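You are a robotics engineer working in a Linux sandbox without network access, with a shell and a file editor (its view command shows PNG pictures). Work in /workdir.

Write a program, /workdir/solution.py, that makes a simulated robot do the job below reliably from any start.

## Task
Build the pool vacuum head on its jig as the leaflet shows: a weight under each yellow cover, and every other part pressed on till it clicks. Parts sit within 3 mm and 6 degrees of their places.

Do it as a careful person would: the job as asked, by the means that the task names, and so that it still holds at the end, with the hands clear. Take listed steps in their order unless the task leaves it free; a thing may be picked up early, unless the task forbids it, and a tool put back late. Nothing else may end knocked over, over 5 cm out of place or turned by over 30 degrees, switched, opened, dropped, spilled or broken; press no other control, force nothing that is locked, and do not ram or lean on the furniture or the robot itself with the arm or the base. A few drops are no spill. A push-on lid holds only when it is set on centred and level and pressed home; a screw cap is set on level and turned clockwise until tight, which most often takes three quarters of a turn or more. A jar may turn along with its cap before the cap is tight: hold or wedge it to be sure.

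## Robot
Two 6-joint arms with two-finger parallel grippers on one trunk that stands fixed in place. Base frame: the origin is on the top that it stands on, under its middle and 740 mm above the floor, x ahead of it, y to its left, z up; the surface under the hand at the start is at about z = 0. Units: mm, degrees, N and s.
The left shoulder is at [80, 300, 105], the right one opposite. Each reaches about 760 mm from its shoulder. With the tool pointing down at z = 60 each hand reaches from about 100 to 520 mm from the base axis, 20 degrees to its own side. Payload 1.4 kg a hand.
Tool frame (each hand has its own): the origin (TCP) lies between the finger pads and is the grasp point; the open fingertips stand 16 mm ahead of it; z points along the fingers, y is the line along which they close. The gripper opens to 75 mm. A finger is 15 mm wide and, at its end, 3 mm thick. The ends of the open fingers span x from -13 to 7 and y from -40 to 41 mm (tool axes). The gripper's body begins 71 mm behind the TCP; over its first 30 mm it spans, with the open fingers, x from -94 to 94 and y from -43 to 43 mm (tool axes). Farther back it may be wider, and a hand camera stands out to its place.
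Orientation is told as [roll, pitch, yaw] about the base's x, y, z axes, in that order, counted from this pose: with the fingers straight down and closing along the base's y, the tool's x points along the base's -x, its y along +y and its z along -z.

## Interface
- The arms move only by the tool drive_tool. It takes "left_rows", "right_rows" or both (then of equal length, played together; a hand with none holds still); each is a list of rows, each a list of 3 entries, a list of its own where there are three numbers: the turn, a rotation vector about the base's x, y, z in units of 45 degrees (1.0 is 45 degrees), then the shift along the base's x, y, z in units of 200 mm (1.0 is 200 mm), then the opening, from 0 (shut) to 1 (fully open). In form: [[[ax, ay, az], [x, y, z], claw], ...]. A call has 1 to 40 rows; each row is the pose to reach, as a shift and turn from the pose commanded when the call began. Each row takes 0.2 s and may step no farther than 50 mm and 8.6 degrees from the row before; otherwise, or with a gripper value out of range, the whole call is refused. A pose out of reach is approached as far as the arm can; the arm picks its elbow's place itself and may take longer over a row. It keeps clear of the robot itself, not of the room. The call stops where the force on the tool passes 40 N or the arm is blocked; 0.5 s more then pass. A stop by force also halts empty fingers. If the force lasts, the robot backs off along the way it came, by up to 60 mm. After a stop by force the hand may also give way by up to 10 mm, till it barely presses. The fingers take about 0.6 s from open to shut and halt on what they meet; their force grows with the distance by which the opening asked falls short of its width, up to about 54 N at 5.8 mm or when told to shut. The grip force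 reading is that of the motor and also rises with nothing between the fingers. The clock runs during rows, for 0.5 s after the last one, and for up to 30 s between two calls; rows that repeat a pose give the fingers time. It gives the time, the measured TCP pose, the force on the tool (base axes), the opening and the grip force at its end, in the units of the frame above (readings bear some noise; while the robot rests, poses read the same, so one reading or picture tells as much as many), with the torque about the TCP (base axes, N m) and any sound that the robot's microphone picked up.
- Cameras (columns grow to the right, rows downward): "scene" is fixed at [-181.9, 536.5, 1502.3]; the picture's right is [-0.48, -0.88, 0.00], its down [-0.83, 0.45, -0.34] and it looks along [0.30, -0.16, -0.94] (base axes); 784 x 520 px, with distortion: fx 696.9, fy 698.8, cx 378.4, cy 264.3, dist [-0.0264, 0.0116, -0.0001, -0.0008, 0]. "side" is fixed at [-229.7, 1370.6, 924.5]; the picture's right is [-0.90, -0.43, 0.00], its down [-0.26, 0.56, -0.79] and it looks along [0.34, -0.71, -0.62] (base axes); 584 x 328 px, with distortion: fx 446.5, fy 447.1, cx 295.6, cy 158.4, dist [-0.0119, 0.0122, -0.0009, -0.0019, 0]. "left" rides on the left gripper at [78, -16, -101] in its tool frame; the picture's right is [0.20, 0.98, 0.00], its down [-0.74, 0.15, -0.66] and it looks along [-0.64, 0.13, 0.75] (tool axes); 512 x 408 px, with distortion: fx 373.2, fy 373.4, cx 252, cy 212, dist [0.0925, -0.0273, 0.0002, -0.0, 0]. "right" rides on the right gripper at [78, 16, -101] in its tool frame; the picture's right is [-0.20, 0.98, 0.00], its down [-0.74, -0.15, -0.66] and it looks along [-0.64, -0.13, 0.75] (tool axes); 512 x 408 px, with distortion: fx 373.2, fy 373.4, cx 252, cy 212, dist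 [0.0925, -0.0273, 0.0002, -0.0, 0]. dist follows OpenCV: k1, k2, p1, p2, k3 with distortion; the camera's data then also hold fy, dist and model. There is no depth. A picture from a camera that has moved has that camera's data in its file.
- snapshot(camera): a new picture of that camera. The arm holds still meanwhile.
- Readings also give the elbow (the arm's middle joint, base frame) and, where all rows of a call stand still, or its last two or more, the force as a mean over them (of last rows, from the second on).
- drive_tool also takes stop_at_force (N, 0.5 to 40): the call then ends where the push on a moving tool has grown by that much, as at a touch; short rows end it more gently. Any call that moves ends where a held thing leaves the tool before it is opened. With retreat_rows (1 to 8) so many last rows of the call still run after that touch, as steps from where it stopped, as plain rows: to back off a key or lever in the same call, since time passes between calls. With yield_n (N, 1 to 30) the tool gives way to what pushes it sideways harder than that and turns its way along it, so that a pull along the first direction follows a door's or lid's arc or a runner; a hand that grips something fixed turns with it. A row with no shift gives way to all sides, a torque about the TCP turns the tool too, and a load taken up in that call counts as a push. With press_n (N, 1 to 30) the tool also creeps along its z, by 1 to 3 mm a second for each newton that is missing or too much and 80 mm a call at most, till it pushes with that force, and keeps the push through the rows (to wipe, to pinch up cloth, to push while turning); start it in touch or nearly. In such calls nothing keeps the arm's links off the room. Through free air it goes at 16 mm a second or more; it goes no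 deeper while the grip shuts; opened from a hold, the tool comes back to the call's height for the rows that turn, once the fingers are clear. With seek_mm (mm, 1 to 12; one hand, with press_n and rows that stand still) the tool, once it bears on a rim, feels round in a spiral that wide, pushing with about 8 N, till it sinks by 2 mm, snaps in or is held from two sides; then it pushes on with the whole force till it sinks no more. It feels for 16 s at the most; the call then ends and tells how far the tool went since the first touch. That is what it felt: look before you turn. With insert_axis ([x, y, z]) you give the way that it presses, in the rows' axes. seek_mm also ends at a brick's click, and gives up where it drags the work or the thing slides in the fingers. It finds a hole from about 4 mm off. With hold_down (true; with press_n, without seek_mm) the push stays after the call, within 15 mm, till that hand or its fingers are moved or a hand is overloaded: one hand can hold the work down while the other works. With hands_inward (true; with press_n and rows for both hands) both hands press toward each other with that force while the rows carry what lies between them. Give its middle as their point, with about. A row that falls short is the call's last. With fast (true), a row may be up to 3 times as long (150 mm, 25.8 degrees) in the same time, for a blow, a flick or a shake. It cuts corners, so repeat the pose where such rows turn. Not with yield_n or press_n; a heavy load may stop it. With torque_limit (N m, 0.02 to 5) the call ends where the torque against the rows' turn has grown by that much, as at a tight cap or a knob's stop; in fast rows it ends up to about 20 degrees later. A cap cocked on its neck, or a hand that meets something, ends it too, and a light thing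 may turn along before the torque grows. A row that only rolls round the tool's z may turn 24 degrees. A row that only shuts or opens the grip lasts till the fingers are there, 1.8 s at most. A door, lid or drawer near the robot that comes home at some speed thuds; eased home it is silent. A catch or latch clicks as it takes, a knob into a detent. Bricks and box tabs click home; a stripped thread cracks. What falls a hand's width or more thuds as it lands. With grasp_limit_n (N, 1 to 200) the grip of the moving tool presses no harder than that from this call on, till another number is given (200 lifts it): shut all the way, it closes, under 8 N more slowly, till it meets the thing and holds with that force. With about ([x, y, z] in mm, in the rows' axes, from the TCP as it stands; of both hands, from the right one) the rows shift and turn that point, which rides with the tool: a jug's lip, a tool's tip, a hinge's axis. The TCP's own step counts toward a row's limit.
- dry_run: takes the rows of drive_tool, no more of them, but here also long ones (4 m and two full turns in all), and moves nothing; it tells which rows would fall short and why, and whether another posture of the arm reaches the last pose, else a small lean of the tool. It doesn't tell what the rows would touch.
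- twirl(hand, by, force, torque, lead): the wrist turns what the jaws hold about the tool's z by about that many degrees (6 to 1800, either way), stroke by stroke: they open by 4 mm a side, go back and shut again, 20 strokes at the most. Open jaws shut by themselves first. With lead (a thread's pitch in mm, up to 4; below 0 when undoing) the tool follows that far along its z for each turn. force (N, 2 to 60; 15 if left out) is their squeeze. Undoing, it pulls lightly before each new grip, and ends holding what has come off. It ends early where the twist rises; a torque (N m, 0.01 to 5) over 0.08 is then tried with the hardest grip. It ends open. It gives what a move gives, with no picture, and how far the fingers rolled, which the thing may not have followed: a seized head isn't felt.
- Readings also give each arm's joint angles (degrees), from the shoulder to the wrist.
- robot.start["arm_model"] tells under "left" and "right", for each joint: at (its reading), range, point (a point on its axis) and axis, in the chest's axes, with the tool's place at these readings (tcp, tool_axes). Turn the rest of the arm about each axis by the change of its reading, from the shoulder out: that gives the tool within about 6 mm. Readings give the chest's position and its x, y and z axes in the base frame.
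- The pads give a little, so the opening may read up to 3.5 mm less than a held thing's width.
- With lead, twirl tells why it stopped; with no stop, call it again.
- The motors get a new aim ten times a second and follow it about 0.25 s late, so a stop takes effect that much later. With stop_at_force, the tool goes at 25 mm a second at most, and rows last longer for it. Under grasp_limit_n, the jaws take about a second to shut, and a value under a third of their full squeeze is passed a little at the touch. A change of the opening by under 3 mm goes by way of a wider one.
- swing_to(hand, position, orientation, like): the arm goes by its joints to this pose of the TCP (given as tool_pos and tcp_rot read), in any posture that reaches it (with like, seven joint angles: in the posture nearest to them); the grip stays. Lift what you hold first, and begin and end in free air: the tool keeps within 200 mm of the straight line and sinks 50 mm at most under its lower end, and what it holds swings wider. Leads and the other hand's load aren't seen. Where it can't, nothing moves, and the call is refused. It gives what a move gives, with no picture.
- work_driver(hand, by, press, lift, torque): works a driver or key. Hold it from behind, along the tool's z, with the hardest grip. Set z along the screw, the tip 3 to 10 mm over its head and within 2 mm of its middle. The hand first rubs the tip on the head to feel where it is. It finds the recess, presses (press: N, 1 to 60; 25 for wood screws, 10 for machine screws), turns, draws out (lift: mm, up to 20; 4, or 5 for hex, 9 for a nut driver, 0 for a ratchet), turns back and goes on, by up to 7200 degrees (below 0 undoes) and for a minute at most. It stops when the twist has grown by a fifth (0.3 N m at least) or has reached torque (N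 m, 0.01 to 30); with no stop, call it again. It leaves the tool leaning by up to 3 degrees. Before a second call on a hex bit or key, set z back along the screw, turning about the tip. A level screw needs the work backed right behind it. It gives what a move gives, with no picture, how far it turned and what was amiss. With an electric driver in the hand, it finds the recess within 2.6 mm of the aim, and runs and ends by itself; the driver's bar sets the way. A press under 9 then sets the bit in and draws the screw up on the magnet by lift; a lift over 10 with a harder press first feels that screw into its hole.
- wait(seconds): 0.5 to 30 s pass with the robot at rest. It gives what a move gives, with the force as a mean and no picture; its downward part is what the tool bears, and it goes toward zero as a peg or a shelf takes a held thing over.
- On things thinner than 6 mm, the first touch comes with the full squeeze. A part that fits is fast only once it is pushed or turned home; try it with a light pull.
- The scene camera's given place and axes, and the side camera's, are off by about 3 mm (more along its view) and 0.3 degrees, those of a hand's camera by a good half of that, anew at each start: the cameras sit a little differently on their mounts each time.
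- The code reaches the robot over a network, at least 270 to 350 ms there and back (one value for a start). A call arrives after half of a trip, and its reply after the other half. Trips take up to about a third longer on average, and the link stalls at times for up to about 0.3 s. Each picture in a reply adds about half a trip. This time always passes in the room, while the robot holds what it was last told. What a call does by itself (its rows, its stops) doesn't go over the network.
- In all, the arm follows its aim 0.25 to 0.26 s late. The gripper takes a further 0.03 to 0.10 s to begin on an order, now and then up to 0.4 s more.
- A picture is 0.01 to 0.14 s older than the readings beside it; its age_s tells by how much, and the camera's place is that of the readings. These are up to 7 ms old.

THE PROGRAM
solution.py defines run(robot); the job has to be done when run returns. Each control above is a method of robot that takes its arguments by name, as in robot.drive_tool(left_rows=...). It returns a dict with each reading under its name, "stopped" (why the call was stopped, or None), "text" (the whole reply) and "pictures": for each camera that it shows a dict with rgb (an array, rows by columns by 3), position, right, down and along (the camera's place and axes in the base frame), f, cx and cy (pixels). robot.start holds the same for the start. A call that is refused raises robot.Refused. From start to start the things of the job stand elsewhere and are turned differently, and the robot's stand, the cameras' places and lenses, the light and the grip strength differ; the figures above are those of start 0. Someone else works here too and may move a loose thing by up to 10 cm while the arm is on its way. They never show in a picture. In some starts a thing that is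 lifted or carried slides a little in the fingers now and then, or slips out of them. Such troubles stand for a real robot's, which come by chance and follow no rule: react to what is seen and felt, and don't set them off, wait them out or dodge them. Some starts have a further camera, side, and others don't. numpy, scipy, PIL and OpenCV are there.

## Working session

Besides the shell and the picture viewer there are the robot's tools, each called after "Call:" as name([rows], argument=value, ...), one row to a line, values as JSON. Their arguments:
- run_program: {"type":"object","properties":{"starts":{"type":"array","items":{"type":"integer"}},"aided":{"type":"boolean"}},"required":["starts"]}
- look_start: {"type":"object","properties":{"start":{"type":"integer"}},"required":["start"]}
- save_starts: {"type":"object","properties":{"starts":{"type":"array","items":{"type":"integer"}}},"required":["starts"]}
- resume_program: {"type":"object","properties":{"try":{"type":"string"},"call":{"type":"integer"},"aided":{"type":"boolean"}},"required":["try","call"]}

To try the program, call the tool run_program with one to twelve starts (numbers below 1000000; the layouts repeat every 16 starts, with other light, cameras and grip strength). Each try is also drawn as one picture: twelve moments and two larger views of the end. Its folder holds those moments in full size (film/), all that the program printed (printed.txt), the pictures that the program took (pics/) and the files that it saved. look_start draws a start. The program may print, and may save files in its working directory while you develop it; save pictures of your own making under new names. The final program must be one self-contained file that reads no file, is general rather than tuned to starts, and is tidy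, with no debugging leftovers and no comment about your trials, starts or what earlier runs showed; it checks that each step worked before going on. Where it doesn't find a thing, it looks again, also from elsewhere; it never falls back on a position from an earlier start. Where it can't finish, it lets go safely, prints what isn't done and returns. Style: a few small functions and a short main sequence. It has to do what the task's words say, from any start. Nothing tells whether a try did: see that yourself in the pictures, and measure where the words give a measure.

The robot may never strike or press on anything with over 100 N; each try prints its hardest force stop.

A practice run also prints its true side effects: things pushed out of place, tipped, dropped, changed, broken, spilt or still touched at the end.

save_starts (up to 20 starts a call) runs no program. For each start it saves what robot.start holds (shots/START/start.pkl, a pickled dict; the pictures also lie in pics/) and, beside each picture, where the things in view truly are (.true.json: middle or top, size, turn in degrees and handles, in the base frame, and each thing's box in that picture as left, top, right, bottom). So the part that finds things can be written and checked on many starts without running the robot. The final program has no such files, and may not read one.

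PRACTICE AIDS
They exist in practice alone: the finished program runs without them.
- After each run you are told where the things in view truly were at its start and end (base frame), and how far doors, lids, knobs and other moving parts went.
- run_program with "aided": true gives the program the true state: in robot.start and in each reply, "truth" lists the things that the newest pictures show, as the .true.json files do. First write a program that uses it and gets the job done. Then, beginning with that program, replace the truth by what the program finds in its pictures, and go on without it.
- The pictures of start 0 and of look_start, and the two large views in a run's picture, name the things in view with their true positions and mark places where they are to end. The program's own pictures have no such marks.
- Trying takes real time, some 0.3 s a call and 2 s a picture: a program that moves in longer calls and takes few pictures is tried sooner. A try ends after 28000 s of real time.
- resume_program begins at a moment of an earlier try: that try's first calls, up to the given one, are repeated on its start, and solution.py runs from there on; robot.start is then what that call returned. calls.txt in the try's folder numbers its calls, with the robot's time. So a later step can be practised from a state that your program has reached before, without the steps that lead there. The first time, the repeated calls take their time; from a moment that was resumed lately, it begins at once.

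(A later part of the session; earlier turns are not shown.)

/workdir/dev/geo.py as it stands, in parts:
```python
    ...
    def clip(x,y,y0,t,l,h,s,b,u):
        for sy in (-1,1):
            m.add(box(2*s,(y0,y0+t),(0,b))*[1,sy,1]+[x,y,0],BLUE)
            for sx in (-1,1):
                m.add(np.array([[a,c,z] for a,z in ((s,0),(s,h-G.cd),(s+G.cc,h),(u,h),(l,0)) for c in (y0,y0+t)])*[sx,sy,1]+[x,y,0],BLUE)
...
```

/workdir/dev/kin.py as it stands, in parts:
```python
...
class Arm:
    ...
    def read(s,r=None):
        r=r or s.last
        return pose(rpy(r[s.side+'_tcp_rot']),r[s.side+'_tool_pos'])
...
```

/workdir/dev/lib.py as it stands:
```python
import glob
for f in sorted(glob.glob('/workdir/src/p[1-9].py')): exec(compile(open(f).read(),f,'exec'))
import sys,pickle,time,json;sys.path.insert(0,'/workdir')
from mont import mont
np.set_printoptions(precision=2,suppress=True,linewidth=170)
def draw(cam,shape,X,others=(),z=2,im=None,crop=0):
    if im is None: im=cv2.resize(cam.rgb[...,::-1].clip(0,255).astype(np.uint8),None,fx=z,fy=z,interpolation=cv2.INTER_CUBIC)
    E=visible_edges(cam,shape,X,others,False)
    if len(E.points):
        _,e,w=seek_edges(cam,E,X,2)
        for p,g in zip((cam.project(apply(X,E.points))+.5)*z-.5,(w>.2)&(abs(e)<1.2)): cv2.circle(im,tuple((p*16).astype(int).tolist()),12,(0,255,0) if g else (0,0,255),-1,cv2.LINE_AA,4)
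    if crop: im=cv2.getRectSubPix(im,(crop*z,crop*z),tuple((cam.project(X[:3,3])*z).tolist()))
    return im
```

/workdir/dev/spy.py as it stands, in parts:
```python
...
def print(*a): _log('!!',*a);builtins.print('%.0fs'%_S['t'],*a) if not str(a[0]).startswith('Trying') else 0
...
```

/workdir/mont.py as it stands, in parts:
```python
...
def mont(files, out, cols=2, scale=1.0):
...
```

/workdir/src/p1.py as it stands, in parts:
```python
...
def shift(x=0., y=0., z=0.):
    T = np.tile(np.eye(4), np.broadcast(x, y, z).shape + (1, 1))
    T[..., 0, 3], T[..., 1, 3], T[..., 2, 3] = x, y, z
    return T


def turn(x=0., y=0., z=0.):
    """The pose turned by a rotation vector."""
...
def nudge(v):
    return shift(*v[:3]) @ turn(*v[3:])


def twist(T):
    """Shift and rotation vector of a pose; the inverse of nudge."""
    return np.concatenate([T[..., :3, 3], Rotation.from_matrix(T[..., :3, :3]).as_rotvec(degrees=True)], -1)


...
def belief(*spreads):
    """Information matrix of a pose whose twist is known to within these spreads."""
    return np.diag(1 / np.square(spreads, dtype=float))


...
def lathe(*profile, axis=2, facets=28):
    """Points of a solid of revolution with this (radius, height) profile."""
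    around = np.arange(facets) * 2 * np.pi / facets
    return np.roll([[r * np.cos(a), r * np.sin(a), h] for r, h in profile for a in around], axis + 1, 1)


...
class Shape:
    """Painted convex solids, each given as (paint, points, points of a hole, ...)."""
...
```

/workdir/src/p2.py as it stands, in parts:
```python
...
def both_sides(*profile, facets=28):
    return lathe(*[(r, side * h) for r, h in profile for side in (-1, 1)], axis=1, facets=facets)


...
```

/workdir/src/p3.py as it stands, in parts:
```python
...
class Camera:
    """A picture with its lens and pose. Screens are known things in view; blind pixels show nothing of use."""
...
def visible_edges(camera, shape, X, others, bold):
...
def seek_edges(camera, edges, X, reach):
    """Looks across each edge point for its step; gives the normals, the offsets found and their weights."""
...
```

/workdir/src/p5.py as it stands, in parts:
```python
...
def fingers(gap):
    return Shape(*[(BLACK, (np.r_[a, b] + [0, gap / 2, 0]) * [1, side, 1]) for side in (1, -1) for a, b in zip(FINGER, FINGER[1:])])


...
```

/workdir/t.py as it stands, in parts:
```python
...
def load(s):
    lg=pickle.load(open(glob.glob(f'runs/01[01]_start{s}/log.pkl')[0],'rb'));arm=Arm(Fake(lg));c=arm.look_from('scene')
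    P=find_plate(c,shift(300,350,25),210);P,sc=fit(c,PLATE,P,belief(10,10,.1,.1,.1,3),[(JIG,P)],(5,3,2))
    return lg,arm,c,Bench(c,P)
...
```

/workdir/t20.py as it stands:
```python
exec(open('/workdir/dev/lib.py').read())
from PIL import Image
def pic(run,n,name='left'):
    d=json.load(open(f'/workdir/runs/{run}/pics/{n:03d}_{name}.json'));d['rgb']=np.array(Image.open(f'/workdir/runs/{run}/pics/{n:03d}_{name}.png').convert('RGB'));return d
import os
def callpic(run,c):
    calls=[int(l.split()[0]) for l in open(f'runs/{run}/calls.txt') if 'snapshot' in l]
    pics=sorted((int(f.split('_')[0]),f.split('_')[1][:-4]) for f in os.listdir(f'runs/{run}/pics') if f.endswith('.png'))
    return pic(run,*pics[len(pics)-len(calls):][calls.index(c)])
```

```bash
cd /workdir; for s in 39 40 35; do echo == $s; grep -v '^view' runs/014_start$s/out.txt | cut -c1-200; done
```

```text
== 39
cal 0.73 0.75 0.71 0.74 0.76 0.77 0.77 0.74 [21.1   0.4  -0.83  0.14 -0.61  0.24] [0.   0.15 0.52 2.98 0.07 2.11]
  #23 m_han 0.71/12 [2.1 1.7 1.1] [-0.3  0.1  0.4]
77s cpu 41 call 23 survey [0, 0, 0, 0, 0] seated 0
115s cpu 45 call 35 survey [0, 0, 0, 0, 0] seated 0
 plan wheel at [ 87. 543.  19.] like 0.58 cost 1 w 14 skew 0 q [-83.   6. 116.  57.  90.  -1.] stop None
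  #37 m_whe 0.83/4 [ 0.1 -0.4  0.9] [  6.9  -0.9 172.9]
  #40 m_whe 0.92/1 [ 0.  -0.5 -0.2] [-0.9  0.6  0.2]
 picked wheel at [ 88. 542.  20.] like 0.58 cost 2 w 14 skew 0 q [-79.   6. 116.  57.  95.  -4.] stop None gap 12.8
  #47 seat (0.66 0.67) 0.66/2 [-0.3  0.   0. ] [ 0.  -0.  -0.1] 0.75/1 [ 0.3 -0.7 -0.6] [-0.1 -0.2 -0.1]
  #50 seat (0.76 0.76) 0.76/2 [-0.   0.   0.1] [ 0. -0. -0.] 0.76/1 [-0.4  0.1 -0.4] [-0.  -0.1  0.1]
 pressed wheel True [-0.5 -0.1  0.3] lead [-0.1  0.8 -0.9] lags 0.1 -0.1 0.3 0.1 -0.5 -0.6 -0.1 -0.3 -0.4 -0.3 0.2 0.2 0.8*
    wheel start dev [-0.5 -0.1  0.3] F [-0.7, 0.6, 0.5] snap True
    wheel (0, 0, 0) dev [-0.5 -0.1  0.2] F [0.0, 0.3, 2.9] None True
    wheel (0, 0, 1) dev [-0.5 -0.1  0.2] F [0.0, -0.4, 2.2] None True
    wheel (0, 0, 1) dev [-0.4  0.2  0.6] F [-1.3, -0.5, -2.6] None True
    wheel (0, 0, 1) dev [0.2 0.5 0.8] F [-3.8, 0.2, -3.7] None True
    wheel (0, 0, 1) dev [-0.   0.5  1.3] F [-0.2, -0.1, -3.9] None True
    wheel (0, 0, 1) dev [0.2 0.2 2.5] F [0.7, -0.1, -5.4] None True
    wheel (0, 0, 1) dev [0.2 0.  3.2] F [-0.7, 0.3, -4.9] None True
    wheel (0, 0, 1) dev [ 0.3 -0.1  4.1] F [-0.7, -1.1, -5.0] None True
  call 72 {'heard': 'pop'} F [1.1, -1.0, -2.7] at [323.3, 200.5, 67.9]
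    wheel (0, 0, 1) dev [ 0.5 -0.3  5.9] F [1.1, -1.0, -2.7] pop False
    wheel (0, 0, -1) dev [ 0.6 -0.5  5.6] F [1.8, -1.5, -0.2] None False
    wheel (0, 0, -1) dev [ 0.1 -0.1  4.4] F [-1.9, -0.9, -1.4] None False
    wheel (0, 0, -1) dev [ 0.2 -0.1  4.4] F [-1.2, 0.2, -0.9] None False
    wheel (0, 0, -1) dev [-0.1 -0.5  3.7] F [0.2, -0.2, 0.0] None False
    wheel (0, 0, -1) dev [ 0.2 -0.6  2.2] F [-0.7, 0.5, 1.0] None False
    wheel (0, 0, -1) dev [ 0.3 -0.3  0.8] F [-1.8, 0.2, -0.5] snap True
    wheel (0, 0, -1) dev [ 0.4 -0.   0.2] F [2.5, -1.3, 1.7] None True
    wheel (0, 0, -1) dev [ 0.3 -0.4 -0.1] F [3.8, -0.6, 5.8] None True
    wheel (2, 0, 0) dev [ 0.5 -0.4  0. ] F [-2.5, -0.3, 2.3] None True
    wheel (2, 0, 0) dev [1.2 0.1 0. ] F [-5.3, 0.9, 0.5] None True
    wheel (-6, 0, 0) dev [-0.7 -0.3  0.1] F [4.3, -1.0, 4.7] None True
    wheel (-2, 0, 0) dev [-1.6 -0.3  0.1] F [5.2, -1.2, 5.3] None True
    wheel (4, 2, 0) dev [-0.3  0.6 -0. ] F [-3.2, 0.7, 1.1] None True
    wheel (0, 2, 0) dev [-0.1  1.4  0.2] F [-0.9, -2.6, 1.7] None True
    wheel (0, -6, 0) dev [-0.5 -1.1  0.2] F [-2.5, 2.5, 1.4] None True
    wheel (0, -2, 0) dev [-0.5 -2.4 -0. ] F [-3.5, 4.0, 1.1] None True
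    wheel (0, 4, 0) dev [-0.3 -0.1 -0.1] F [3.8, -2.0, 7.5] None True
196s cpu 50 call 93 survey [0, 0, 0, 0, 0] seated 1
 plan handle at [149. 488.  68.] like 0.45 cost 12 w 28 skew 0 q [-71.   5. 105.  81.  87.  17.] stop None
  #95 m_han 0.52/12 [-0.9 -1.5 -0.1] [ 0.8 -0.1  0.4]
  #99 m_han 0.49/1 [ 1.  -0.6  0.9] [ 0.3  0.1 -0.5]
 picked handle at [149. 486.  68.] like 0.45 cost 12 w 28 skew 0 q [-71.   3. 106.  80.  87.  17.] stop None gap 28.5
  #107 seat (0.44 0.46) 0.44/28 [ 0.4  0.3 -0.1] [ 0.  -0.2  0.1] 0.79/1 [ 1.8 -0.5  0.1] [ 0.1  0.  -0.1]
  #110 seat (0.47 0.49) 0.47/28 [ 0.1  0.1 -0.1] [ 0.1 -0.1  0.1] 0.79/1 [ 1.7 -0.5  0.1] [ 0.1  0.  -0.1]
 pressed handle True [-0.4  1.  -0.5] lead [0.9 0.9 0.6] lags -0.9 -0.2 -0.4 -0.7 0.6 0.4 0.6 0.3 0.4 0.7 0.7 0.7 0.5 0.5 0.5 0.8 0.8 0.4 0.3 0.5*
    handle start dev [-0.4  1.  -0.5] F [1.2, -1.3, 1.0] snap True
    handle (0, 0, 0) dev [-0.5  1.  -0.6] F [1.6, 0.4, 1.3] None True
    handle (0, 0, 1) dev [-0.3  0.3 -0.2] F [-3.3, 1.5, -3.2] None True
    handle (0, 0, 1) dev [-0.2  0.7  0.3] F [-4.3, 0.5, -7.6] None True
    handle (0, 0, 1) dev [0.  0.8 0.9] F [-3.6, 0.2, -7.1] None True
    handle (0, 0, 1) dev [0.1 0.2 1.9] F [-2.7, 1.3, -7.7] None True
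  call 136 {'heard': 'pop'} F [0.2, -0.6, -2.8] at [323.8, 345.7, 148.7]
    handle (0, 0, 1) dev [-0.3  0.3  3.9] F [0.2, -0.6, -2.8] pop False
    handle (0, 0, -1) dev [-0.2  0.6  3.9] F [0.1, 0.0, -1.4] None False
    handle (0, 0, -1) dev [-0.2  0.3  2.7] F [0.8, -0.2, 0.8] None False
    handle (0, 0, -1) dev [-0.3  0.2  1.9] F [1.4, -0.5, 1.4] None False
    handle (0, 0, -1) dev [-0.4  0.6  0.7] F [1.6, -0.1, 1.9] None False
    handle (0, 0, -1) dev [-0.5  0.2  0.7] F [1.7, 0.3, 2.5] None False
    handle (0, 0, -1) dev [-0.1  0.2 -0.7] F [-1.2, 0.3, 2.0] snap True
    handle (0, 0, -1) dev [-0.4  0.7 -0.9] F [2.5, -1.5, 8.5] None True
    handle (0, 0, -1) dev [-0.6  0.7 -0.9] F [1.3, -1.8, 10.7] None True
    handle (2, 0, 0) dev [-0.2  0.5 -0.8] F [-4.5, -0.2, 4.7] None True
    handle (2, 0, 0) dev [ 0.6  0.4 -1. ] F [-4.8, 0.6, 5.3] None True
    handle (-6, 0, 0) dev [-1.3  0.7 -1.1] F [4.7, -0.6, 8.9] None True
    handle (-2, 0, 0) dev [-1.7  0.7 -1.3] F [6.1, -1.1, 10.4] None True
    handle (4, 2, 0) dev [-0.2  3.  -1.4] F [-3.9, -4.8, 5.9] None True
    handle (0, 2, 0) dev [-0.1  3.5 -1.5] F [-4.0, -7.7, 7.2] None True
    handle (0, -6, 0) dev [ 0.1  0.7 -1.1] F [-3.3, 3.1, 2.6] None True
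    handle (0, -2, 0) dev [-0.2 -0.3 -1.1] F [-4.1, 3.8, 0.5] None True
    handle (0, 4, 0) dev [-0.4  1.7 -1.1] F [-0.6, -3.4, 4.2] None True
290s cpu 60 call 158 survey [0, 0, 0, 0, 0] seated 2
 plan cover at [ 85. 125.   9.] like 0.80 cost 1 w 42 skew 0 q [ 74.  -8. 136.  52.  90.  32.] stop None
  #161 m_cov 0.99/4 [ 1.1 -1.   0.9] [ -2.3  -0.6 173.2]
  #164 m_cov 0.98/1 [ 0.2 -0.  -0.5] [-0.9  0.7 -0.1]
 picked cover at [ 86. 124.   9.] like 0.80 cost 1 w 42 skew 0 q [ 77.  -7. 135.  52.  92.  27.] stop None gap 41.2
  #173 seat (0.82 0.83) 0.82/2 [0.1 0.1 0.3] [-0.  -0.1 -0.1] 0.70/1 [ 0.4 -0.2  0.1] [ 0.1 -0.1  0.1]
  #176 seat (0.94 0.95) 0.94/2 [-0.  0. -0.] [-0.1  0.1  0. ] 0.72/1 [-0.4 -0.9 -0.1] [ 0.  -0.2  0.1]
 pressed cover True [ 0.6 -0.2 -0.6] lead [ 0.7 -0.9 -0.6] lags -0.3 -0.6 -0.2 0.1 -0.1 0.2 0.5 0.5 0.9*
    cover start dev [ 0.6 -0.2 -0.6] F [0.6, -1.0, 7.9] snap True
    cover (0, 0, 0) dev [ 0.6 -0.1 -0.6] F [1.4, 0.1, 7.9] None True
    cover (0, 0, 1) dev [ 0.6  0.2 -0.4] F [3.6, -1.4, 6.1] None True
    cover (0, 0, 1) dev [ 0.4  0.7 -0.4] F [2.6, -0.6, 1.6] None True
    cover (0, 0, 1) dev [0.4 0.6 0. ] F [-5.5, 1.4, -3.8] None True
    cover (0, 0, 1) dev [0.5 0.5 0.1] F [-3.7, 1.9, -2.8] None True
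    cover (0, 0, 1) dev [ 0.6 -0.2  1.6] F [-2.7, 1.3, -5.3] None True
    cover (0, 0, 1) dev [ 0.5 -0.   1.9] F [-1.0, 1.3, -6.8] None True
    cover (0, 0, 1) dev [0.5 0.1 2. ] F [-0.7, 1.0, -7.9] None True
    cover (0, 0, 1) dev [ 0.6 -0.1  3.4] F [-0.6, 0.6, -8.3] None True
  call 195 {'heard': 'pop'} F [1.4, -0.4, -2.8] at [265.9, 207.2, 52.6]
    cover (0, 0, 1) dev [ 0.7 -0.5  4.9] F [1.4, -0.4, -2.8] pop False
    cover (0, 0, -1) dev [ 0.8 -0.6  5. ] F [1.4, 0.3, -2.9] None False
    cover (0, 0, -1) dev [ 0.3 -0.4  4.5] F [2.2, -0.6, 0.0] None False
    cover (0, 0, -1) dev [-0.2 -0.2  4. ] F [0.1, 0.1, 0.5] None False
    cover (0, 0, -1) dev [-0.5 -0.3  3.5] F [0.1, 1.0, 0.4] None False
    cover (0, 0, -1) dev [ 0.1 -0.8  2.4] F [-0.2, 0.7, 1.1] None False
    cover (0, 0, -1) dev [ 0.2 -0.5  1.6] F [0.3, 0.2, 1.0] None False
    cover (0, 0, -1) dev [ 0.1 -0.5  1.6] F [-0.6, 1.1, 1.5] None False
    cover (0, 0, -1) dev [ 0.2 -0.1  0.3] F [-0.1, 0.4, 3.3] None False
    cover (0, 0, -1) dev [ 0.5 -0.2 -0.6] F [0.0, -0.2, 4.4] snap True
    cover (0, 0, -1) dev [ 0.6  0.  -0.8] F [0.2, -0.2, 6.8] None True
    cover (0, 0, -1) dev [ 0.5  0.1 -1. ] F [1.8, -1.0, 10.6] None True
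    cover (2, 0, 0) dev [ 0.7  0.2 -0.7] F [-4.3, 1.0, 9.7] None True
    cover (2, 0, 0) dev [ 0.9  0.4 -0.6] F [-5.2, 0.1, 9.4] None True
    cover (-6, 0, 0) dev [ 0.1 -0.1 -0.9] F [5.8, -2.4, 12.9] None True
    cover (-2, 0, 0) dev [-0.7 -0.4 -1. ] F [6.3, -1.3, 12.2] None True
    cover (4, 2, 0) dev [ 0.4  1.2 -1. ] F [-4.0, -2.0, 9.6] None True
    cover (0, 2, 0) dev [ 0.4  1.5 -0.9] F [-0.7, -5.0, 10.9] None True
    cover (0, -6, 0) dev [-0.1 -1.2 -1.1] F [-1.9, 7.1, 9.7] None True
    cover (0, -2, 0) dev [-0.2 -1.7 -0.9] F [-1.5, 8.9, 10.8] None True
    cover (0, 4, 0) dev [-0.1 -0.3 -0.9] F [2.9, -1.6, 10.9] None True
real 22:25:10 22:31:04
== 40
cal 0.71 0.69 0.63 0.68 0.70 0.71 0.70 0.70 [ 6.94 -4.25 -0.1   0.17 -0.49  0.24] [ 0.   -0.02  0.17  2.68 -0.36 -3.42]
  #24 m_han 0.64/12 [1.2 3.3 0.6] [ 0.3  0.2 14.8]
82s cpu 41 call 24 survey [0, 0, 0, 0, 0] seated 0
133s cpu 46 call 40 survey [0, 0, 0, 0, 0] seated 0
 plan wheel at [ 38. 613.  19.] like 0.64 cost 1 w 14 skew 0 q [-101.   16.  104.   60.   90.   55.] stop None
  #42 m_whe 0.53/4 [-0.3  1.4  0.4] [  2.1   3.  178.3]
  #46 m_whe 0.70/1 [ 0.3 -1.   1.4] [-2.1  1.8  1.2]
 picked wheel at [ 38. 613.  21.] like 0.64 cost 2 w 14 skew 0 q [-100.   19.  101.   62.   92.   55.] stop None gap 13.0
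  #53 seat (0.62 0.65) 0.62/2 [-0.7 -0.1 -0.2] [-0.   0.  -0.1] 0.68/1 [ 0.4 -0.3 -0.3] [-0.3 -0.  -0.1]
  #56 seat (0.72 0.75) 0.72/2 [-0.1 -0.   0. ] [-0.1 -0.  -0.1] 0.68/1 [ 0.4 -1.  -0.3] [-0.3  0.1 -0.2]
 pressed wheel True [-0.1 -0.3  0.2] lead [-0.1 -0.6 -0.4] lags -0.6 0.6 0.5 0.1 0.7 -0.1 0.1 -0.0 -0.8 0.3 -0.2 0.6 0.8*
    wheel start dev [-0.1 -0.3  0.2] F [-2.0, 1.0, 2.2] snap True
    wheel (0, 0, 0) dev [-0.1 -0.3  0.2] F [-0.8, 0.8, 2.9] None True
    wheel (0, 0, 1) dev [-0.4 -0.7  0.4] F [0.6, 1.2, 0.9] None True
    wheel (0, 0, 1) dev [-0.4 -0.5  0.4] F [1.4, -0.2, 0.8] None True
    wheel (0, 0, 1) dev [-0.7 -0.8  0.7] F [-1.2, 1.9, -2.2] None True
    wheel (0, 0, 1) dev [-0.7 -0.5  1.1] F [-0.3, 0.7, -3.7] None True
    wheel (0, 0, 1) dev [ 0.1 -0.2  1.9] F [-1.2, 0.7, -4.3] None True
  call 76 {'heard': 'pop'} F [-1.3, -0.7, -2.2] at [322.9, 199.9, 64.0]
    wheel (0, 0, 1) dev [0.2 0.1 4.1] F [-1.3, -0.7, -2.2] pop False
    wheel (0, 0, -1) dev [0.2 0.1 4. ] F [-0.4, 0.0, 0.1] None False
    wheel (0, 0, -1) dev [ 0.1 -1.   2.3] F [0.2, -0.3, 1.2] None False
    wheel (0, 0, -1) dev [ 0.1 -1.   2.3] F [1.0, 0.2, 0.2] None False
    wheel (0, 0, -1) dev [-0.2 -1.1  0.7] F [-1.8, 0.5, 0.0] snap True
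    wheel (0, 0, -1) dev [ 0.1 -1.4  0. ] F [2.6, 0.2, 5.1] None True
    wheel (0, 0, -1) dev [ 0.2 -1.  -0.1] F [3.3, -0.6, 6.6] None True
    wheel (2, 0, 0) dev [ 0.6 -0.5 -0.1] F [-3.6, 1.4, 3.2] None True
    wheel (2, 0, 0) dev [ 0.9 -0.6 -0. ] F [-4.3, 2.5, 3.2] None True
    wheel (-6, 0, 0) dev [-0.3 -1.4  0.1] F [4.9, -0.4, 5.5] None True
    wheel (-2, 0, 0) dev [-0.6 -1.1  0.1] F [5.2, -0.6, 5.0] None True
    wheel (4, 2, 0) dev [ 0.7  0.5 -0.1] F [-4.2, -0.6, 2.1] None True
    wheel (0, 2, 0) dev [0.5 1.2 0.2] F [2.5, -2.5, 4.9] None True
    wheel (0, -6, 0) dev [ 0.  -1.6 -0.3] F [-1.8, 4.5, 2.3] None True
    wheel (0, -2, 0) dev [-0.1 -1.8 -0.3] F [0.1, 3.9, 3.0] None True
    wheel (0, 4, 0) dev [ 0.3  0.3 -0. ] F [3.3, -1.1, 5.3] None True
210s cpu 50 call 95 survey [0, 0, 0, 0, 0] seated 1
 plan handle at [341. 568.  67.] like 0.56 cost 13 w 28 skew 0 q [-56.  18.  90.  69.  76. 104.] stop None
  #97 m_han 0.47/12 [ 0.7 -1.4 -0.4] [-0.  -0.6 -3.5]
  #100 m_han 0.48/1 [-0.5  0.3 -0.5] [-0.   0.   0.8]
 picked handle at [342. 566.  66.] like 0.56 cost 13 w 28 skew 0 q [-56.  19.  89.  69.  75. 100.] stop None gap 28.5
  #107 seat (0.47 0.50) 0.47/28 [-0.  -0.5  0.1] [-0.3 -0.1  0. ] 0.76/1 [ 1.6 -1.1  0.5] [ 0.1 -0.1 -0.2]
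  #110 seat (0.46 0.48) 0.46/28 [ 0.  -0.2  0.1] [-0.2 -0.   0. ] 0.76/1 [ 1.6 -1.2  0.1] [ 0.1 -0.1 -0.2]
 pressed handle True [ 1.2  1.4 -1.5] lead [1.1 0.7 0.1] lags -0.6 -1.4 -0.6 -1.2 -0.8 -0.0 1.3 2.5 3.8 W 2.1 2.5 1.7 1.5 1.5 0.7 1.0 0.7 0.5 0.4 0.7 1.1*
    handle start dev [ 1.2  1.4 -1.5] F [0.9, -0.6, 3.9] snap True
    handle (0, 0, 0) dev [ 1.1  1.4 -1.5] F [0.6, 0.1, 2.1] None True
    handle (0, 0, 1) dev [ 1.5  1.2 -1.3] F [-2.4, 1.9, -2.5] None True
    handle (0, 0, 1) dev [ 1.8  1.8 -1.2] F [-2.7, 1.4, -5.7] None True
  call 136 {'heard': 'pop'} F [0.2, -0.4, -1.9] at [319.7, 350.6, 145.7]
    handle (0, 0, 1) dev [1.3 2.2 0.9] F [0.2, -0.4, -1.9] pop False
    handle (0, 0, -1) dev [1.4 2.1 0.8] F [-1.5, -0.3, -1.6] None False
    handle (0, 0, -1) dev [ 1.4  2.  -0.4] F [-0.9, 0.5, 1.6] None False
    handle (0, 0, -1) dev [ 1.5  1.8 -1.5] F [-0.3, -0.7, -0.8] snap True
    handle (0, 0, -1) dev [ 1.1  2.2 -1.8] F [-0.2, -0.2, 5.1] None True
    handle (0, 0, -1) dev [ 0.5  2.5 -2.2] F [-0.3, -4.0, 8.1] None True
    handle (2, 0, 0) dev [ 1.2  2.8 -2. ] F [-4.4, -3.0, 3.9] None True
    handle (2, 0, 0) dev [ 2.1  2.1 -1.9] F [-4.9, -0.6, 5.2] None True
    handle (-6, 0, 0) dev [-0.1  2.  -2. ] F [1.9, -1.6, 8.2] None True
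    handle (-2, 0, 0) dev [-0.5  2.2 -1.9] F [3.5, -3.3, 7.2] None True
    handle (4, 2, 0) dev [ 0.   3.4 -1.9] F [-3.7, -4.3, 1.1] None True
    handle (0, 2, 0) dev [ 0.1  3.7 -1.9] F [-2.8, -8.1, 7.0] None True
    handle (0, -6, 0) dev [ 0.3  1.2 -2.1] F [-1.8, 2.6, 6.2] None True
    handle (0, -2, 0) dev [ 0.3  0.5 -2.1] F [-3.4, 4.8, 3.3] None True
    handle (0, 4, 0) dev [ 0.2  3.1 -2.1] F [-2.6, -6.9, 7.4] None True
309s cpu 60 call 155 survey [0, 0, 0, 0, 0] seated 2
 plan cover at [281. -52.   9.] like 0.83 cost 2 w 42 skew 0 q [ 63.  40.  74.  66.  90. -57.] stop None
  #158 m_cov 0.96/4 [ 2.2 -3.1  0.1] [  -0.3   -1.3 -173.3]
  #162 m_cov 0.96/1 [ 0.1  0.1 -0.5] [-0.3  0.1  0.1]
 picked cover at [284. -55.   9.] like 0.83 cost 2 w 42 skew 0 q [ 62.  41.  72.  66.  89. -51.] stop None gap 41.3
  #172 seat (0.63 0.75) 0.75/2 [0.4 0.1 1.8] [-0.1 -0.8 -0. ] 0.65/1 [ 0.5 -0.4  0.2] [-0.2 -0.1  0. ]
  #175 seat (0.79 0.95) 0.95/2 [ 0.2  0.1 -1.1] [0.2 0.6 0.1] 0.60/1 [0.3 0.5 0. ] [-0.2 -0.1  0.3]
 pressed cover True [-0.3  0.2 -1.3] lead [-0.1 -0.4 -0.2] lags 0.2 0.5 0.3 1.3 0.1 0.3 1.3 2.8 3.7 W
    cover start dev [-0.3  0.2 -1.3] F [-4.3, 0.0, 3.7] snap True
    cover (0, 0, 0) dev [-0.4  0.2 -1.3] F [-3.1, -1.2, 2.3] None True
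    cover (0, 0, 1) dev [ 0.4 -0.5 -1. ] F [-4.2, -0.1, 0.7] None True
    cover (0, 0, 1) dev [ 0.4 -0.3 -0.6] F [-3.0, 0.4, -3.5] None True
    cover (0, 0, 1) dev [0.2 0.1 0.3] F [-1.3, -1.0, -3.9] None True
    cover (0, 0, 1) dev [0.1 0.1 0.3] F [-1.1, -1.3, -4.3] None True
    cover (0, 0, 1) dev [ 0.6 -0.6  1.6] F [-0.3, 0.1, -5.8] None True
    cover (0, 0, 1) dev [ 0.3 -1.4  2. ] F [-0.9, 0.1, -7.1] None True
    cover (0, 0, 1) dev [ 0.3 -1.4  2.1] F [-1.5, 0.4, -7.8] None True
    cover (0, 0, 1) dev [ 0.  -1.6  2.9] F [-0.6, 0.7, -8.5] None True
    cover (0, 0, 1) dev [ 0.3 -1.5  4.7] F [-1.7, 1.5, -7.7] None True
    cover (0, 0, 1) dev [-0.1 -1.8  5.6] F [0.5, 2.6, -7.7] None True
    cover (0, 0, 1) dev [ 0.2 -1.9  6.6] F [-1.6, 1.8, -7.7] None True
    cover (0, 0, 1) dev [ 0.  -3.5  8.1] F [-0.3, 0.8, -6.2] None True
    cover (0, 0, -1) dev [ 0.  -3.5  8.1] F [0.6, 0.4, -6.8] None True
    cover (0, 0, -1) dev [ 0.1 -3.4  8. ] F [0.3, -0.3, -4.9] None True
    cover (0, 0, -1) dev [ 0.1 -3.5  7.6] F [-0.6, 0.6, -3.1] None True
    cover (2, 0, 0) dev [ 0.6 -3.2  7.8] F [-3.4, 1.2, -5.2] None True
    cover (2, 0, 0) dev [ 1.6 -3.2  6.9] F [-4.3, 1.3, -3.9] None True
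    cover (-6, 0, 0) dev [-0.5 -3.8  6.5] F [2.5, -0.5, -3.6] None True
  call 205 {'heard': 'pop'} F [2.9, -0.8, 0.7] at [262.6, 207.2, 52.5]
    cover (-2, 0, 0) dev [-1.9 -2.6  6.4] F [2.9, -0.8, 0.7] pop False
    cover (4, 2, 0) dev [-0.1 -1.3  6.5] F [-1.9, -0.9, -1.6] None False
    cover (0, 2, 0) dev [0.7 2.2 7.1] F [-0.4, -0.3, 0.4] None False
    cover (0, -6, 0) dev [ 0.  -2.7  7. ] F [1.4, 0.3, 0.7] None False
    cover (0, -2, 0) dev [-0.4 -4.1  7. ] F [0.3, 1.6, 0.6] None False
    cover (0, 4, 0) dev [-0.7 -1.4  7.9] F [1.3, -1.2, -0.2] None False
real 22:25:08 22:31:20
== 35
cal 0.74 0.80 0.70 0.74 0.77 0.76 0.76 0.73 [-8.36 -5.24  0.53 -0.17 -0.47 -0.46] [ 0.   -0.22 -0.22 -2.99  2.29  1.68]
  #23 m_han 0.63/12 [-4.5  0.4  2.5] [-0.9  0.3  0.2]
76s cpu 40 call 23 survey [0, 0, 0, 0, 0] seated 0
85s cpu 40 call 25 survey [0, 0, 0, 0, 0] seated 0
 plan wheel at [294. 568.  19.] like 0.58 cost 2 w 14 skew 0 q [-49.  22.  96.  54.  90.   3.] stop None
  #27 m_whe 0.85/4 [-0.9  0.7 -0.4] [  2.6  -7.1 172.6]
  #31 m_whe 0.85/1 [ 1.1 -0.2  0.1] [ 0.9 -0.   0.2]
 picked wheel at [294. 569.  19.] like 0.58 cost 3 w 14 skew 0 q [-47.  23.  94.  56.  94.  -2.] stop None gap 12.9
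  #37 seat (0.84 0.78) 0.84/2 [0.2 0.1 0.2] [ 0.1 -0.   0. ] 0.73/1 [ 0.3  0.1 -0.5] [-0.2 -0.1  0.1]
  #39 seat (0.90 0.84) 0.90/2 [-0.1 -0.1  0.1] [-0.1 -0.  -0.1] 0.76/1 [ 0.5  0.1 -0.3] [ 0.  -0.2  0.1]
 pressed wheel True [0.7 0.7 0.1] lead [ 0.4  1.  -0. ] lags -0.2 -0.3 0.8 -0.2 -0.1 0.1 -0.3 -0.0 0.1 1.1 1.2 0.7 1.7 2.1*
    wheel start dev [0.7 0.7 0.1] F [1.3, 0.0, 4.7] snap True
    wheel (0, 0, 0) dev [0.7 0.7 0.1] F [0.9, 0.2, 5.0] None True
    wheel (0, 0, 1) dev [0.7 0.6 0.2] F [-1.5, 0.5, 1.6] None True
    wheel (0, 0, 1) dev [0.6 0.4 0.5] F [3.3, -1.7, 0.3] None True
    wheel (0, 0, 1) dev [0.9 0.6 0.5] F [-2.6, 1.1, -3.8] None True
    wheel (0, 0, 1) dev [0.7 0.5 0.5] F [2.2, -0.8, -3.3] None True
    wheel (0, 0, 1) dev [0.9 0.5 1.6] F [-1.8, 0.3, -3.7] None True
    wheel (0, 0, 1) dev [ 1.3 -0.1  2.8] F [-2.8, 1.0, -4.5] None True
    wheel (0, 0, 1) dev [1.3 0.2 2.9] F [0.2, -0.6, -3.6] None True
    wheel (0, 0, 1) dev [1.1 0.  3.8] F [-1.3, 1.1, -4.6] None True
    wheel (0, 0, 1) dev [1.3 0.2 4.4] F [-1.6, 0.8, -5.0] None True
    wheel (0, 0, 1) dev [1.5 0.5 6.2] F [-2.6, 0.9, -6.2] None True
    wheel (0, 0, 1) dev [ 0.9 -0.2  7. ] F [-1.0, 0.7, -5.2] None True
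    wheel (0, 0, 1) dev [1.1 0.1 7.8] F [-0.6, 0.3, -5.7] None True
    wheel (0, 0, -1) dev [ 1.  -0.3  7.7] F [-0.9, 1.8, -3.8] None True
    wheel (0, 0, -1) dev [ 1.  -0.3  7.7] F [1.2, 1.2, -3.8] None True
    wheel (0, 0, -1) dev [ 0.7 -0.6  6.6] F [2.7, -0.8, -2.0] None True
    wheel (2, 0, 0) dev [ 1.4 -0.2  6.7] F [-5.4, 2.1, -4.2] None True
  call 71 {'heard': 'pop'} F [-2.1, 1.1, -0.9] at [322.9, 206.6, 67.0]
    wheel (2, 0, 0) dev [2.5 0.1 6.8] F [-2.1, 1.1, -0.9] pop False
    wheel (-6, 0, 0) dev [0.1 0.4 6.9] F [3.4, -1.4, 1.2] None False
    wheel (-2, 0, 0) dev [-0.3  0.4  6.6] F [4.0, -0.2, 1.2] None False
    wheel (4, 2, 0) dev [1.3 1.8 7.1] F [-0.6, -0.1, 0.9] None False
    wheel (0, 2, 0) dev [1.2 2.6 7.3] F [-1.1, -1.1, 0.3] None False
    wheel (0, -6, 0) dev [ 1.2 -2.1  7.3] F [-1.4, 1.9, -1.3] None False
    wheel (0, -2, 0) dev [ 1.1 -2.7  7.4] F [-1.9, 2.7, -0.8] None False
    wheel (0, 4, 0) dev [0.5 1.3 7.1] F [2.1, -1.2, 0.3] None False
161s cpu 45 call 82 survey [0, 0, 0, 0, 0] seated 1
 plan handle at [504. 694.  17.] like 0.63 cost 69 w 28 skew 0 q [-50.  56.  51.  44.  54. -45.] stop (array([ 48., 650.,  14.]), array([-1.,  0.,  0.]))
  look x3 moved 1.4 0.1
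  #86 m_han 0.56/12 [-3.5  1.4  0.2] [2.9 2.2 1.4]
  #91 m_han 0.46/1 [-0.4 -2.3 -1.2] [-1.7  0.9  0.1]
 picked handle at [500. 693.  16.] like 0.63 cost 69 w 28 skew 0 q [-49.  54.  55.  42.  59. -45.] stop (array([ 48., 650.,  14.]), array([-1.,  0.,  0.])) gap 28.3
 put down lags -0.7 -0.8 -0.6 0.6 -0.0 0.3 1.0 1.5 2.6 1.8 -0.2
  #118 m_han 0.71/12 [1.1 1.2 2.5] [ 8.4 -1.   3.6]
223s cpu 59 call 118 survey [0, 0, 0, 0, 0] seated 1
 plan None
!! no way to take a handle to its seat
232s cpu 60 call 121 survey [0, 0, 0, 0, 0] seated 1
 plan None
!! no way to take a handle to its seat
236s cpu 61 call 124 survey [0, 0, 0, 0, 0] seated 1
 plan None
!! no way to take a handle to its seat
240s cpu 61 call 127 survey [0, 0, 0, 0, 0] seated 1
 plan None
!! no way to take a handle to its seat
244s cpu 62 call 130 survey [0, 0, 0, 0, 0] seated 1
 plan None
!! no way to take a handle to its seat
249s cpu 63 call 133 survey [0, 0, 0, 0, 0] seated 1
 plan cover at [417. 223.   9.] like 0.79 cost 2 w 42 skew 0 q [10. 28. 93. 55. 92. 26.] stop None
  #135 m_cov 0.89/4 [-0.7  1.9 -1.1] [ 0.4  0.1 -4.9]
  #138 m_cov 0.93/1 [ 0.1 -0.8 -0.3] [-0.1 -0.3 -0.1]
 picked cover at [416. 224.   8.] like 0.79 cost 2 w 42 skew 0 q [10. 28. 93. 55. 92. 22.] stop None gap 41.6
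  #145 seat (0.90 0.85) 0.90/2 [-0.3  0.1  0.3] [-0.  -0.3 -0.1] 0.77/1 [ 0.9 -0.7 -0.2] [-0.1 -0.1 -0. ]
  #148 seat (0.98 0.99) 0.98/2 [-0.  0.  0.] [-0. -0.  0.] 0.70/1 [ 1.  -1.1 -0.3] [ 0.  -0.1 -0. ]
 pressed cover True [ 0.3 -0.1 -0.6] lead [-0.7  0.1 -0.7] lags -0.4 0.3 0.6 -0.5 -0.2 0.6 1.8 2.7 3.9 W
    cover start dev [ 0.3 -0.1 -0.6] F [-1.9, 3.3, 8.4] snap True
    cover (0, 0, 0) dev [ 0.3 -0.1 -0.6] F [-2.1, 2.7, 7.1] None True
    cover (0, 0, 1) dev [ 0.3 -0.1 -0.5] F [-2.3, 4.6, 4.4] None True
    cover (0, 0, 1) dev [ 0.5  0.2 -0.3] F [-3.3, 2.2, 0.7] None True
    cover (0, 0, 1) dev [ 0.7  0.6 -0.2] F [-4.3, 1.3, -2.9] None True
    cover (0, 0, 1) dev [0.7 0.  0.1] F [-3.5, 2.6, -2.9] None True
    cover (0, 0, 1) dev [0.6 0.6 0.7] F [-3.4, 2.4, -6.5] None True
    cover (0, 0, 1) dev [0.5 0.5 1.1] F [-3.0, 1.8, -6.8] None True
    cover (0, 0, 1) dev [0.5 0.  2.1] F [-1.0, 3.3, -6.1] None True
    cover (0, 0, 1) dev [0.6 0.3 2.8] F [-0.3, 1.2, -6.5] None True
    cover (0, 0, 1) dev [0.3 0.3 4.2] F [-0.2, 1.7, -7.9] None True
    cover (0, 0, 1) dev [0.3 0.3 4.9] F [-0.9, 1.0, -7.6] None True
  call 170 {'heard': 'pop'} F [1.3, 1.1, -2.8] at [264.0, 214.1, 54.3]
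    cover (0, 0, 1) dev [ 0.1 -0.1  7.5] F [1.3, 1.1, -2.8] pop False
    cover (0, 0, -1) dev [-0.3  0.3  7. ] F [3.3, -0.6, 0.3] None False
    cover (0, 0, -1) dev [-0.6  0.   6.2] F [0.1, 0.5, 0.3] None False
    cover (0, 0, -1) dev [-0.7  0.6  5.9] F [1.4, -0.3, 0.5] None False
    cover (0, 0, -1) dev [-0.9 -0.3  4.9] F [0.1, 0.9, 1.1] None False
    cover (0, 0, -1) dev [-1.1 -0.5  4.5] F [0.8, 0.9, 1.2] None False
    cover (0, 0, -1) dev [-1.1 -0.4  3.8] F [-2.4, 0.8, 1.4] None False
    cover (0, 0, -1) dev [-1.1 -0.3  3.5] F [-0.5, 0.2, 6.1] None False
    cover (0, 0, -1) dev [-1.  -0.5  3.3] F [0.7, 0.2, 10.3] None False
    cover (0, 0, -1) dev [-1.   0.   2.8] F [1.9, -1.7, 14.3] None False
    cover (0, 0, -1) dev [-0.8  0.1  2.8] F [1.8, -1.4, 14.3] None False
    cover (0, 0, -1) dev [-0.2  0.3 -0.6] F [1.7, 0.8, 8.2] snap True
    cover (0, 0, -1) dev [-0.3  0.2 -0.7] F [2.7, 0.2, 11.4] None True
    cover (0, 0, -1) dev [-0.3  0.8 -0.9] F [2.0, 0.3, 14.8] None True
    cover (2, 0, 0) dev [-0.2  0.5 -0.9] F [-2.4, 1.2, 15.0] None True
    cover (2, 0, 0) dev [ 0.2  0.7 -0.8] F [-3.4, 1.2, 12.4] None True
    cover (-6, 0, 0) dev [-0.6  0.4 -0.8] F [4.9, -1.2, 12.5] None True
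    cover (-2, 0, 0) dev [-1.   0.1 -1. ] F [5.6, 0.8, 12.4] None True
    cover (4, 2, 0) dev [-0.1  1.4 -1.1] F [-1.5, -1.0, 13.6] None True
    cover (0, 2, 0) dev [ 0.2  2.5 -1. ] F [-2.4, -4.0, 11.1] None True
    cover (0, -6, 0) dev [-0.3 -0.2 -1.2] F [-0.4, 6.4, 14.8] None True
    cover (0, -2, 0) dev [-0.5 -0.7 -1.3] F [1.2, 8.2, 13.5] None True
    cover (0, 4, 0) dev [-0.   0.9 -1.3] F [4.4, -1.7, 16.6] None True
real 22:25:07 22:31:26
```

```bash
cd /workdir; cat > t21.py <<'E'
exec(open('t20.py').read())
def cam_at(run,n,pose,tool,gap):
    c=Camera(callpic(run,n));c.pose=pose;c.screens=[(fingers(round(gap)),tool)];c.blind[360:]=1;return c
def hviews(run):
    X,cams=pickle.load(open(f'runs/{run}/handle.pkl','rb'));return X,[cam_at(run,n,p,t,g) for p,t,g,n in cams]
E
python - <<'E'
exec(open('t21.py').read())
ims=[]
for run in ('014_start39','014_start40'):
    X,cams=hviews(run);print(len(cams))
    for c in cams:
        ims.append((255*(c.rgb[:330,110:400,::-1].clip(0,255)/255)**.6).astype(np.uint8))
mont(ims[:10],'v/a.png',5,1.2)
E
```

```text
5
6
```

View /workdir/v/a.png

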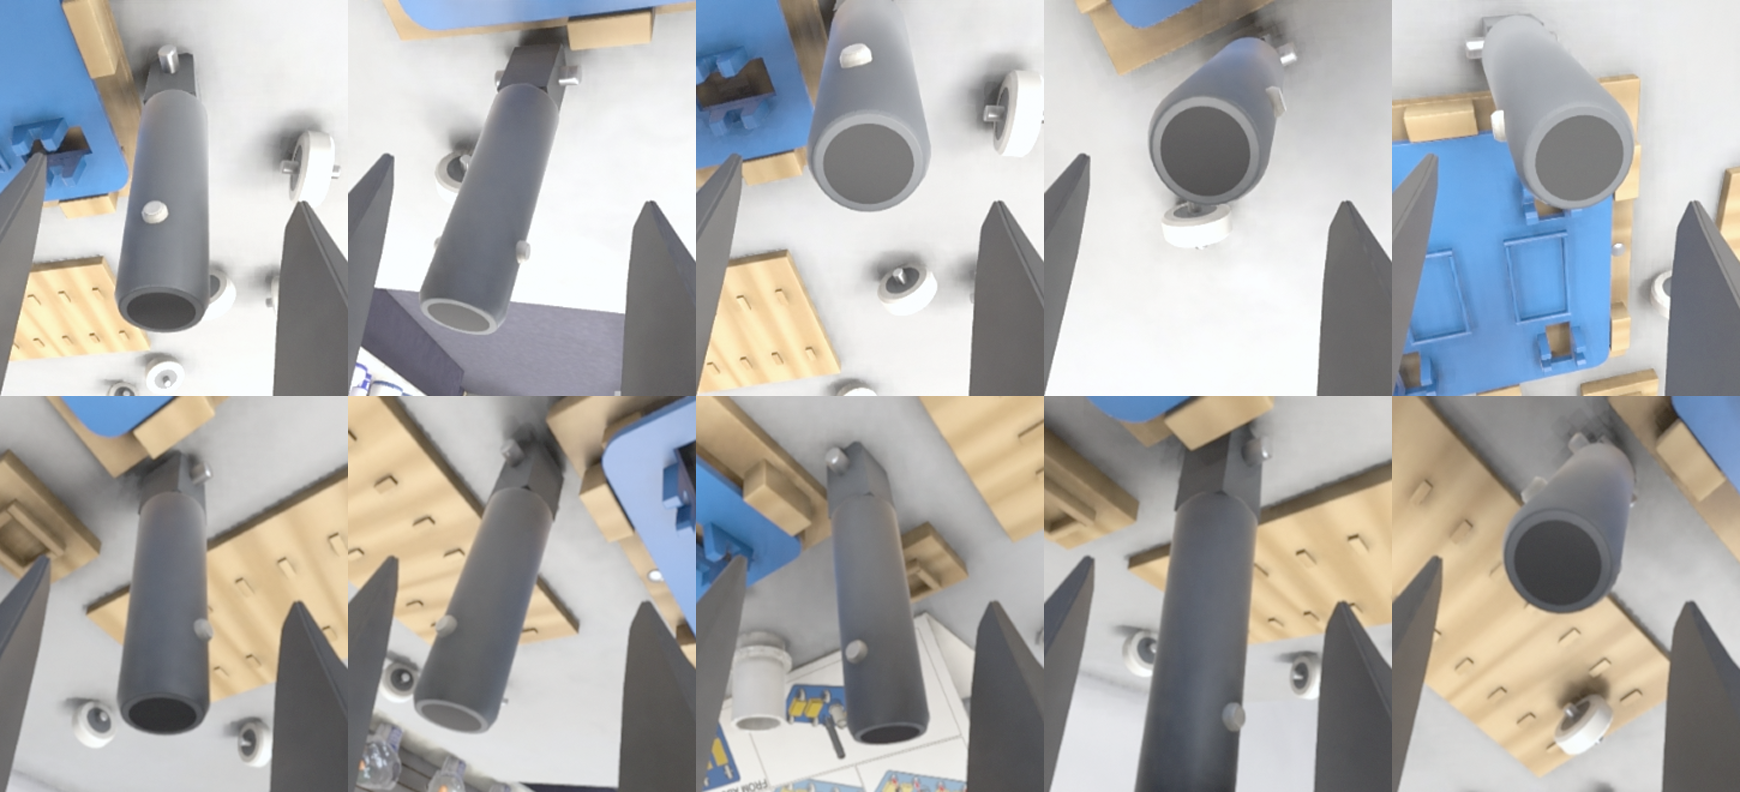

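```bash
cd /workdir; cat > t22.py <<'E'
exec(open('t21.py').read())
def model(p):
    return Shape((DARK, lathe((p['rb'],p['zb']),(p['R'],p['zb']+p['cb']),(p['R'],p['zt']-p['ct']),(p['rt'],p['zt']))),(BLACK,lathe((p['rd'],60),(p['rd'],p['zt']+.2))),
      (DARK, box(p['lx'],p['ly'],(-66.5,p['zl']))),(METAL, both_sides((p['pr'],p['pl']), facets=16)-[0,0,p['pz']]),(WHITE, both_sides((p['br'],p['bl']-.8),(p['br']-.8,p['bl']), facets=16)+[0,0,p['bz']]))
p=dict(R=14.2,zt=66.5,ct=3,rt=12.8,rd=10.6,zb=-32.4,cb=2,rb=13.2,lx=20,ly=22.7,zl=-32.4,pr=4,pl=18.8,pz=55.3,br=3.6,bl=16.8,bz=39.5)
D=[hviews(r) for r in ('014_start39','014_start40')]
def mean_pose(L): return L[0]@nudge(np.mean([twist(inv(L[0])@Y) for Y in L],0))
sh=model(p);V=[]
for X,cams in D:
    for _ in range(3):
        L=[fit(c,sh,X,belief(1,1,1,.3,.3,8),(),(8,5,3,2))[0] for c in cams];X=mean_pose(L);X=shift(*X[:3,3])@turn(z=np.degrees(np.arctan2(X[1,0],X[0,0])))
    V.append([X,cams,L]);print(X[:3,3],[twist(inv(X)@Y).round(1) for Y in L])
def score(p,keep=False):
    sh=model(p);s=[]
    for v in V:
        X,cams,L=v;N=[]
        for c,Y in zip(cams,L):
            Y,_=fit(c,sh,Y,belief(.4,.4,.4,.2,.2,2),(),(2,),anchor=X);E=visible_edges(c,sh,Y,(),False);_,o,w=seek_edges(c,E,Y,2);N.append(Y)
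            s.append(np.sum(w*np.exp(-o**2/.8))/100-.002*len(w)-.002*np.sum((twist(inv(X)@Y)/[1,1,1,.5,.5,3])**2))
        if keep: X=mean_pose(N);v[0]=shift(*X[:3,3])@turn(z=np.degrees(np.arctan2(X[1,0],X[0,0])));v[2]=N
    return np.mean(s)
for step in (.8,.5,.3,.2):
    best=score(p,True)
    for k in p:
        for sg in (1,-1):
            while (s:=score(q:={**p,k:p[k]+sg*step}))>best+1e-4 and min(q['cb'],q['ct'])>0.1: best,p=s,q
    print(round(best,3),{k:round(v,1) for k,v in p.items()},flush=True)
score(p,True);sh=model(p);ims=[]
for X,cams,L in V:
    print(X[:3,3],[twist(inv(X)@Y).round(1) for Y in L])
    for c,Y in zip(cams,L): ims.append(draw(c,sh,Y,z=2)[:660,220:800])
mont(ims[:10],'v/a.png',5,.6)
E
timeout 570 python t22.py
```

```text
[148.09 486.5   69.17] [array([-0.1, -0.7,  0.4,  0. ,  0.2,  0.8]), array([ 1.3, -0.5, -0.8,  0.1, -0.1, -2.1]), array([-0.7,  0.3,  0.3, -0.1,  0.2,  1.9]), array([-0. ,  0.7, -0.6, -0. , -0. , -1.9]), array([-0.5,  0.2,  0.6,  0.1, -0. ,  1.3])]
[339.66 566.39  68.47] [array([-0.6,  0.6,  0.1,  0. ,  0.1, -0.5]), array([-0.9, -1.3,  0.3,  0. ,  0. ,  3.1]), array([ 0.8, -0.3, -0.1, -0.1, -0. , -0.8]), array([-0.6,  1.3, -0.8, -0. , -0. , -1.9]), array([-0.5, -1.1, -0.3,  0.1,  0.1,  0.7]), array([ 1.8,  0.9,  0.8,  0.1, -0. , -0.6])]
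0.489 {'R': 14.2, 'zt': 66.5, 'ct': 3, 'rt': 12.8, 'rd': 10.6, 'zb': -34.0, 'cb': 1.2, 'rb': 13.2, 'lx': 19.2, 'ly': 22.7, 'zl': -32.4, 'pr': 4, 'pl': 18.8, 'pz': 55.3, 'br': 4.4, 'bl': 16.8, 'bz': 39.5}
0.763 {'R': 14.7, 'zt': 66.5, 'ct': 4.0, 'rt': 12.8, 'rd': 10.6, 'zb': -33.5, 'cb': 1.7, 'rb': 13.7, 'lx': 19.2, 'ly': 22.7, 'zl': -31.9, 'pr': 4, 'pl': 19.3, 'pz': 55.3, 'br': 4.4, 'bl': 16.8, 'bz': 39.5}
0.852 {'R': 14.7, 'zt': 66.5, 'ct': 4.0, 'rt': 12.8, 'rd': 10.6, 'zb': -33.8, 'cb': 1.4, 'rb': 13.7, 'lx': 19.5, 'ly': 22.7, 'zl': -32.5, 'pr': 4, 'pl': 19.6, 'pz': 55.3, 'br': 4.1, 'bl': 17.4, 'bz': 39.5}
0.873 {'R': 14.7, 'zt': 66.3, 'ct': 4.0, 'rt': 13.0, 'rd': 10.6, 'zb': -34.2, 'cb': 1.6, 'rb': 13.7, 'lx': 19.5, 'ly': 22.9, 'zl': -32.5, 'pr': 4, 'pl': 19.8, 'pz': 55.3, 'br': 4.1, 'bl': 17.4, 'bz': 39.3}
[148.24 487.23  68.6 ] [array([ 0.3,  0.4,  0.2,  0.1,  0.1, -0.6]), array([ 0.2, -0.3, -0.4,  0.1, -0.1,  0.7]), array([-0.4,  0.2,  0. , -0.1, -0. ,  0.2]), array([-0.2, -0. , -0. ,  0. , -0. , -0.2]), array([ 0.1, -0.2,  0.1,  0.1,  0.1, -0.1])]
[340.11 567.16  68.03] [array([ 0.1,  0.1, -0.1,  0.1, -0. ,  0.4]), array([-0.1,  0.4,  0.2, -0. ,  0. , -0.3]), array([-0. , -0.4,  0.3, -0. , -0.1, -0.4]), array([-0. ,  0.3, -0.1,  0.1, -0. ,  1. ]), array([-0.7, -0.6, -0.3,  0.1, -0.1, -0.4]), array([ 0.8,  0.2, -0. ,  0. ,  0.1, -0.4])]
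```

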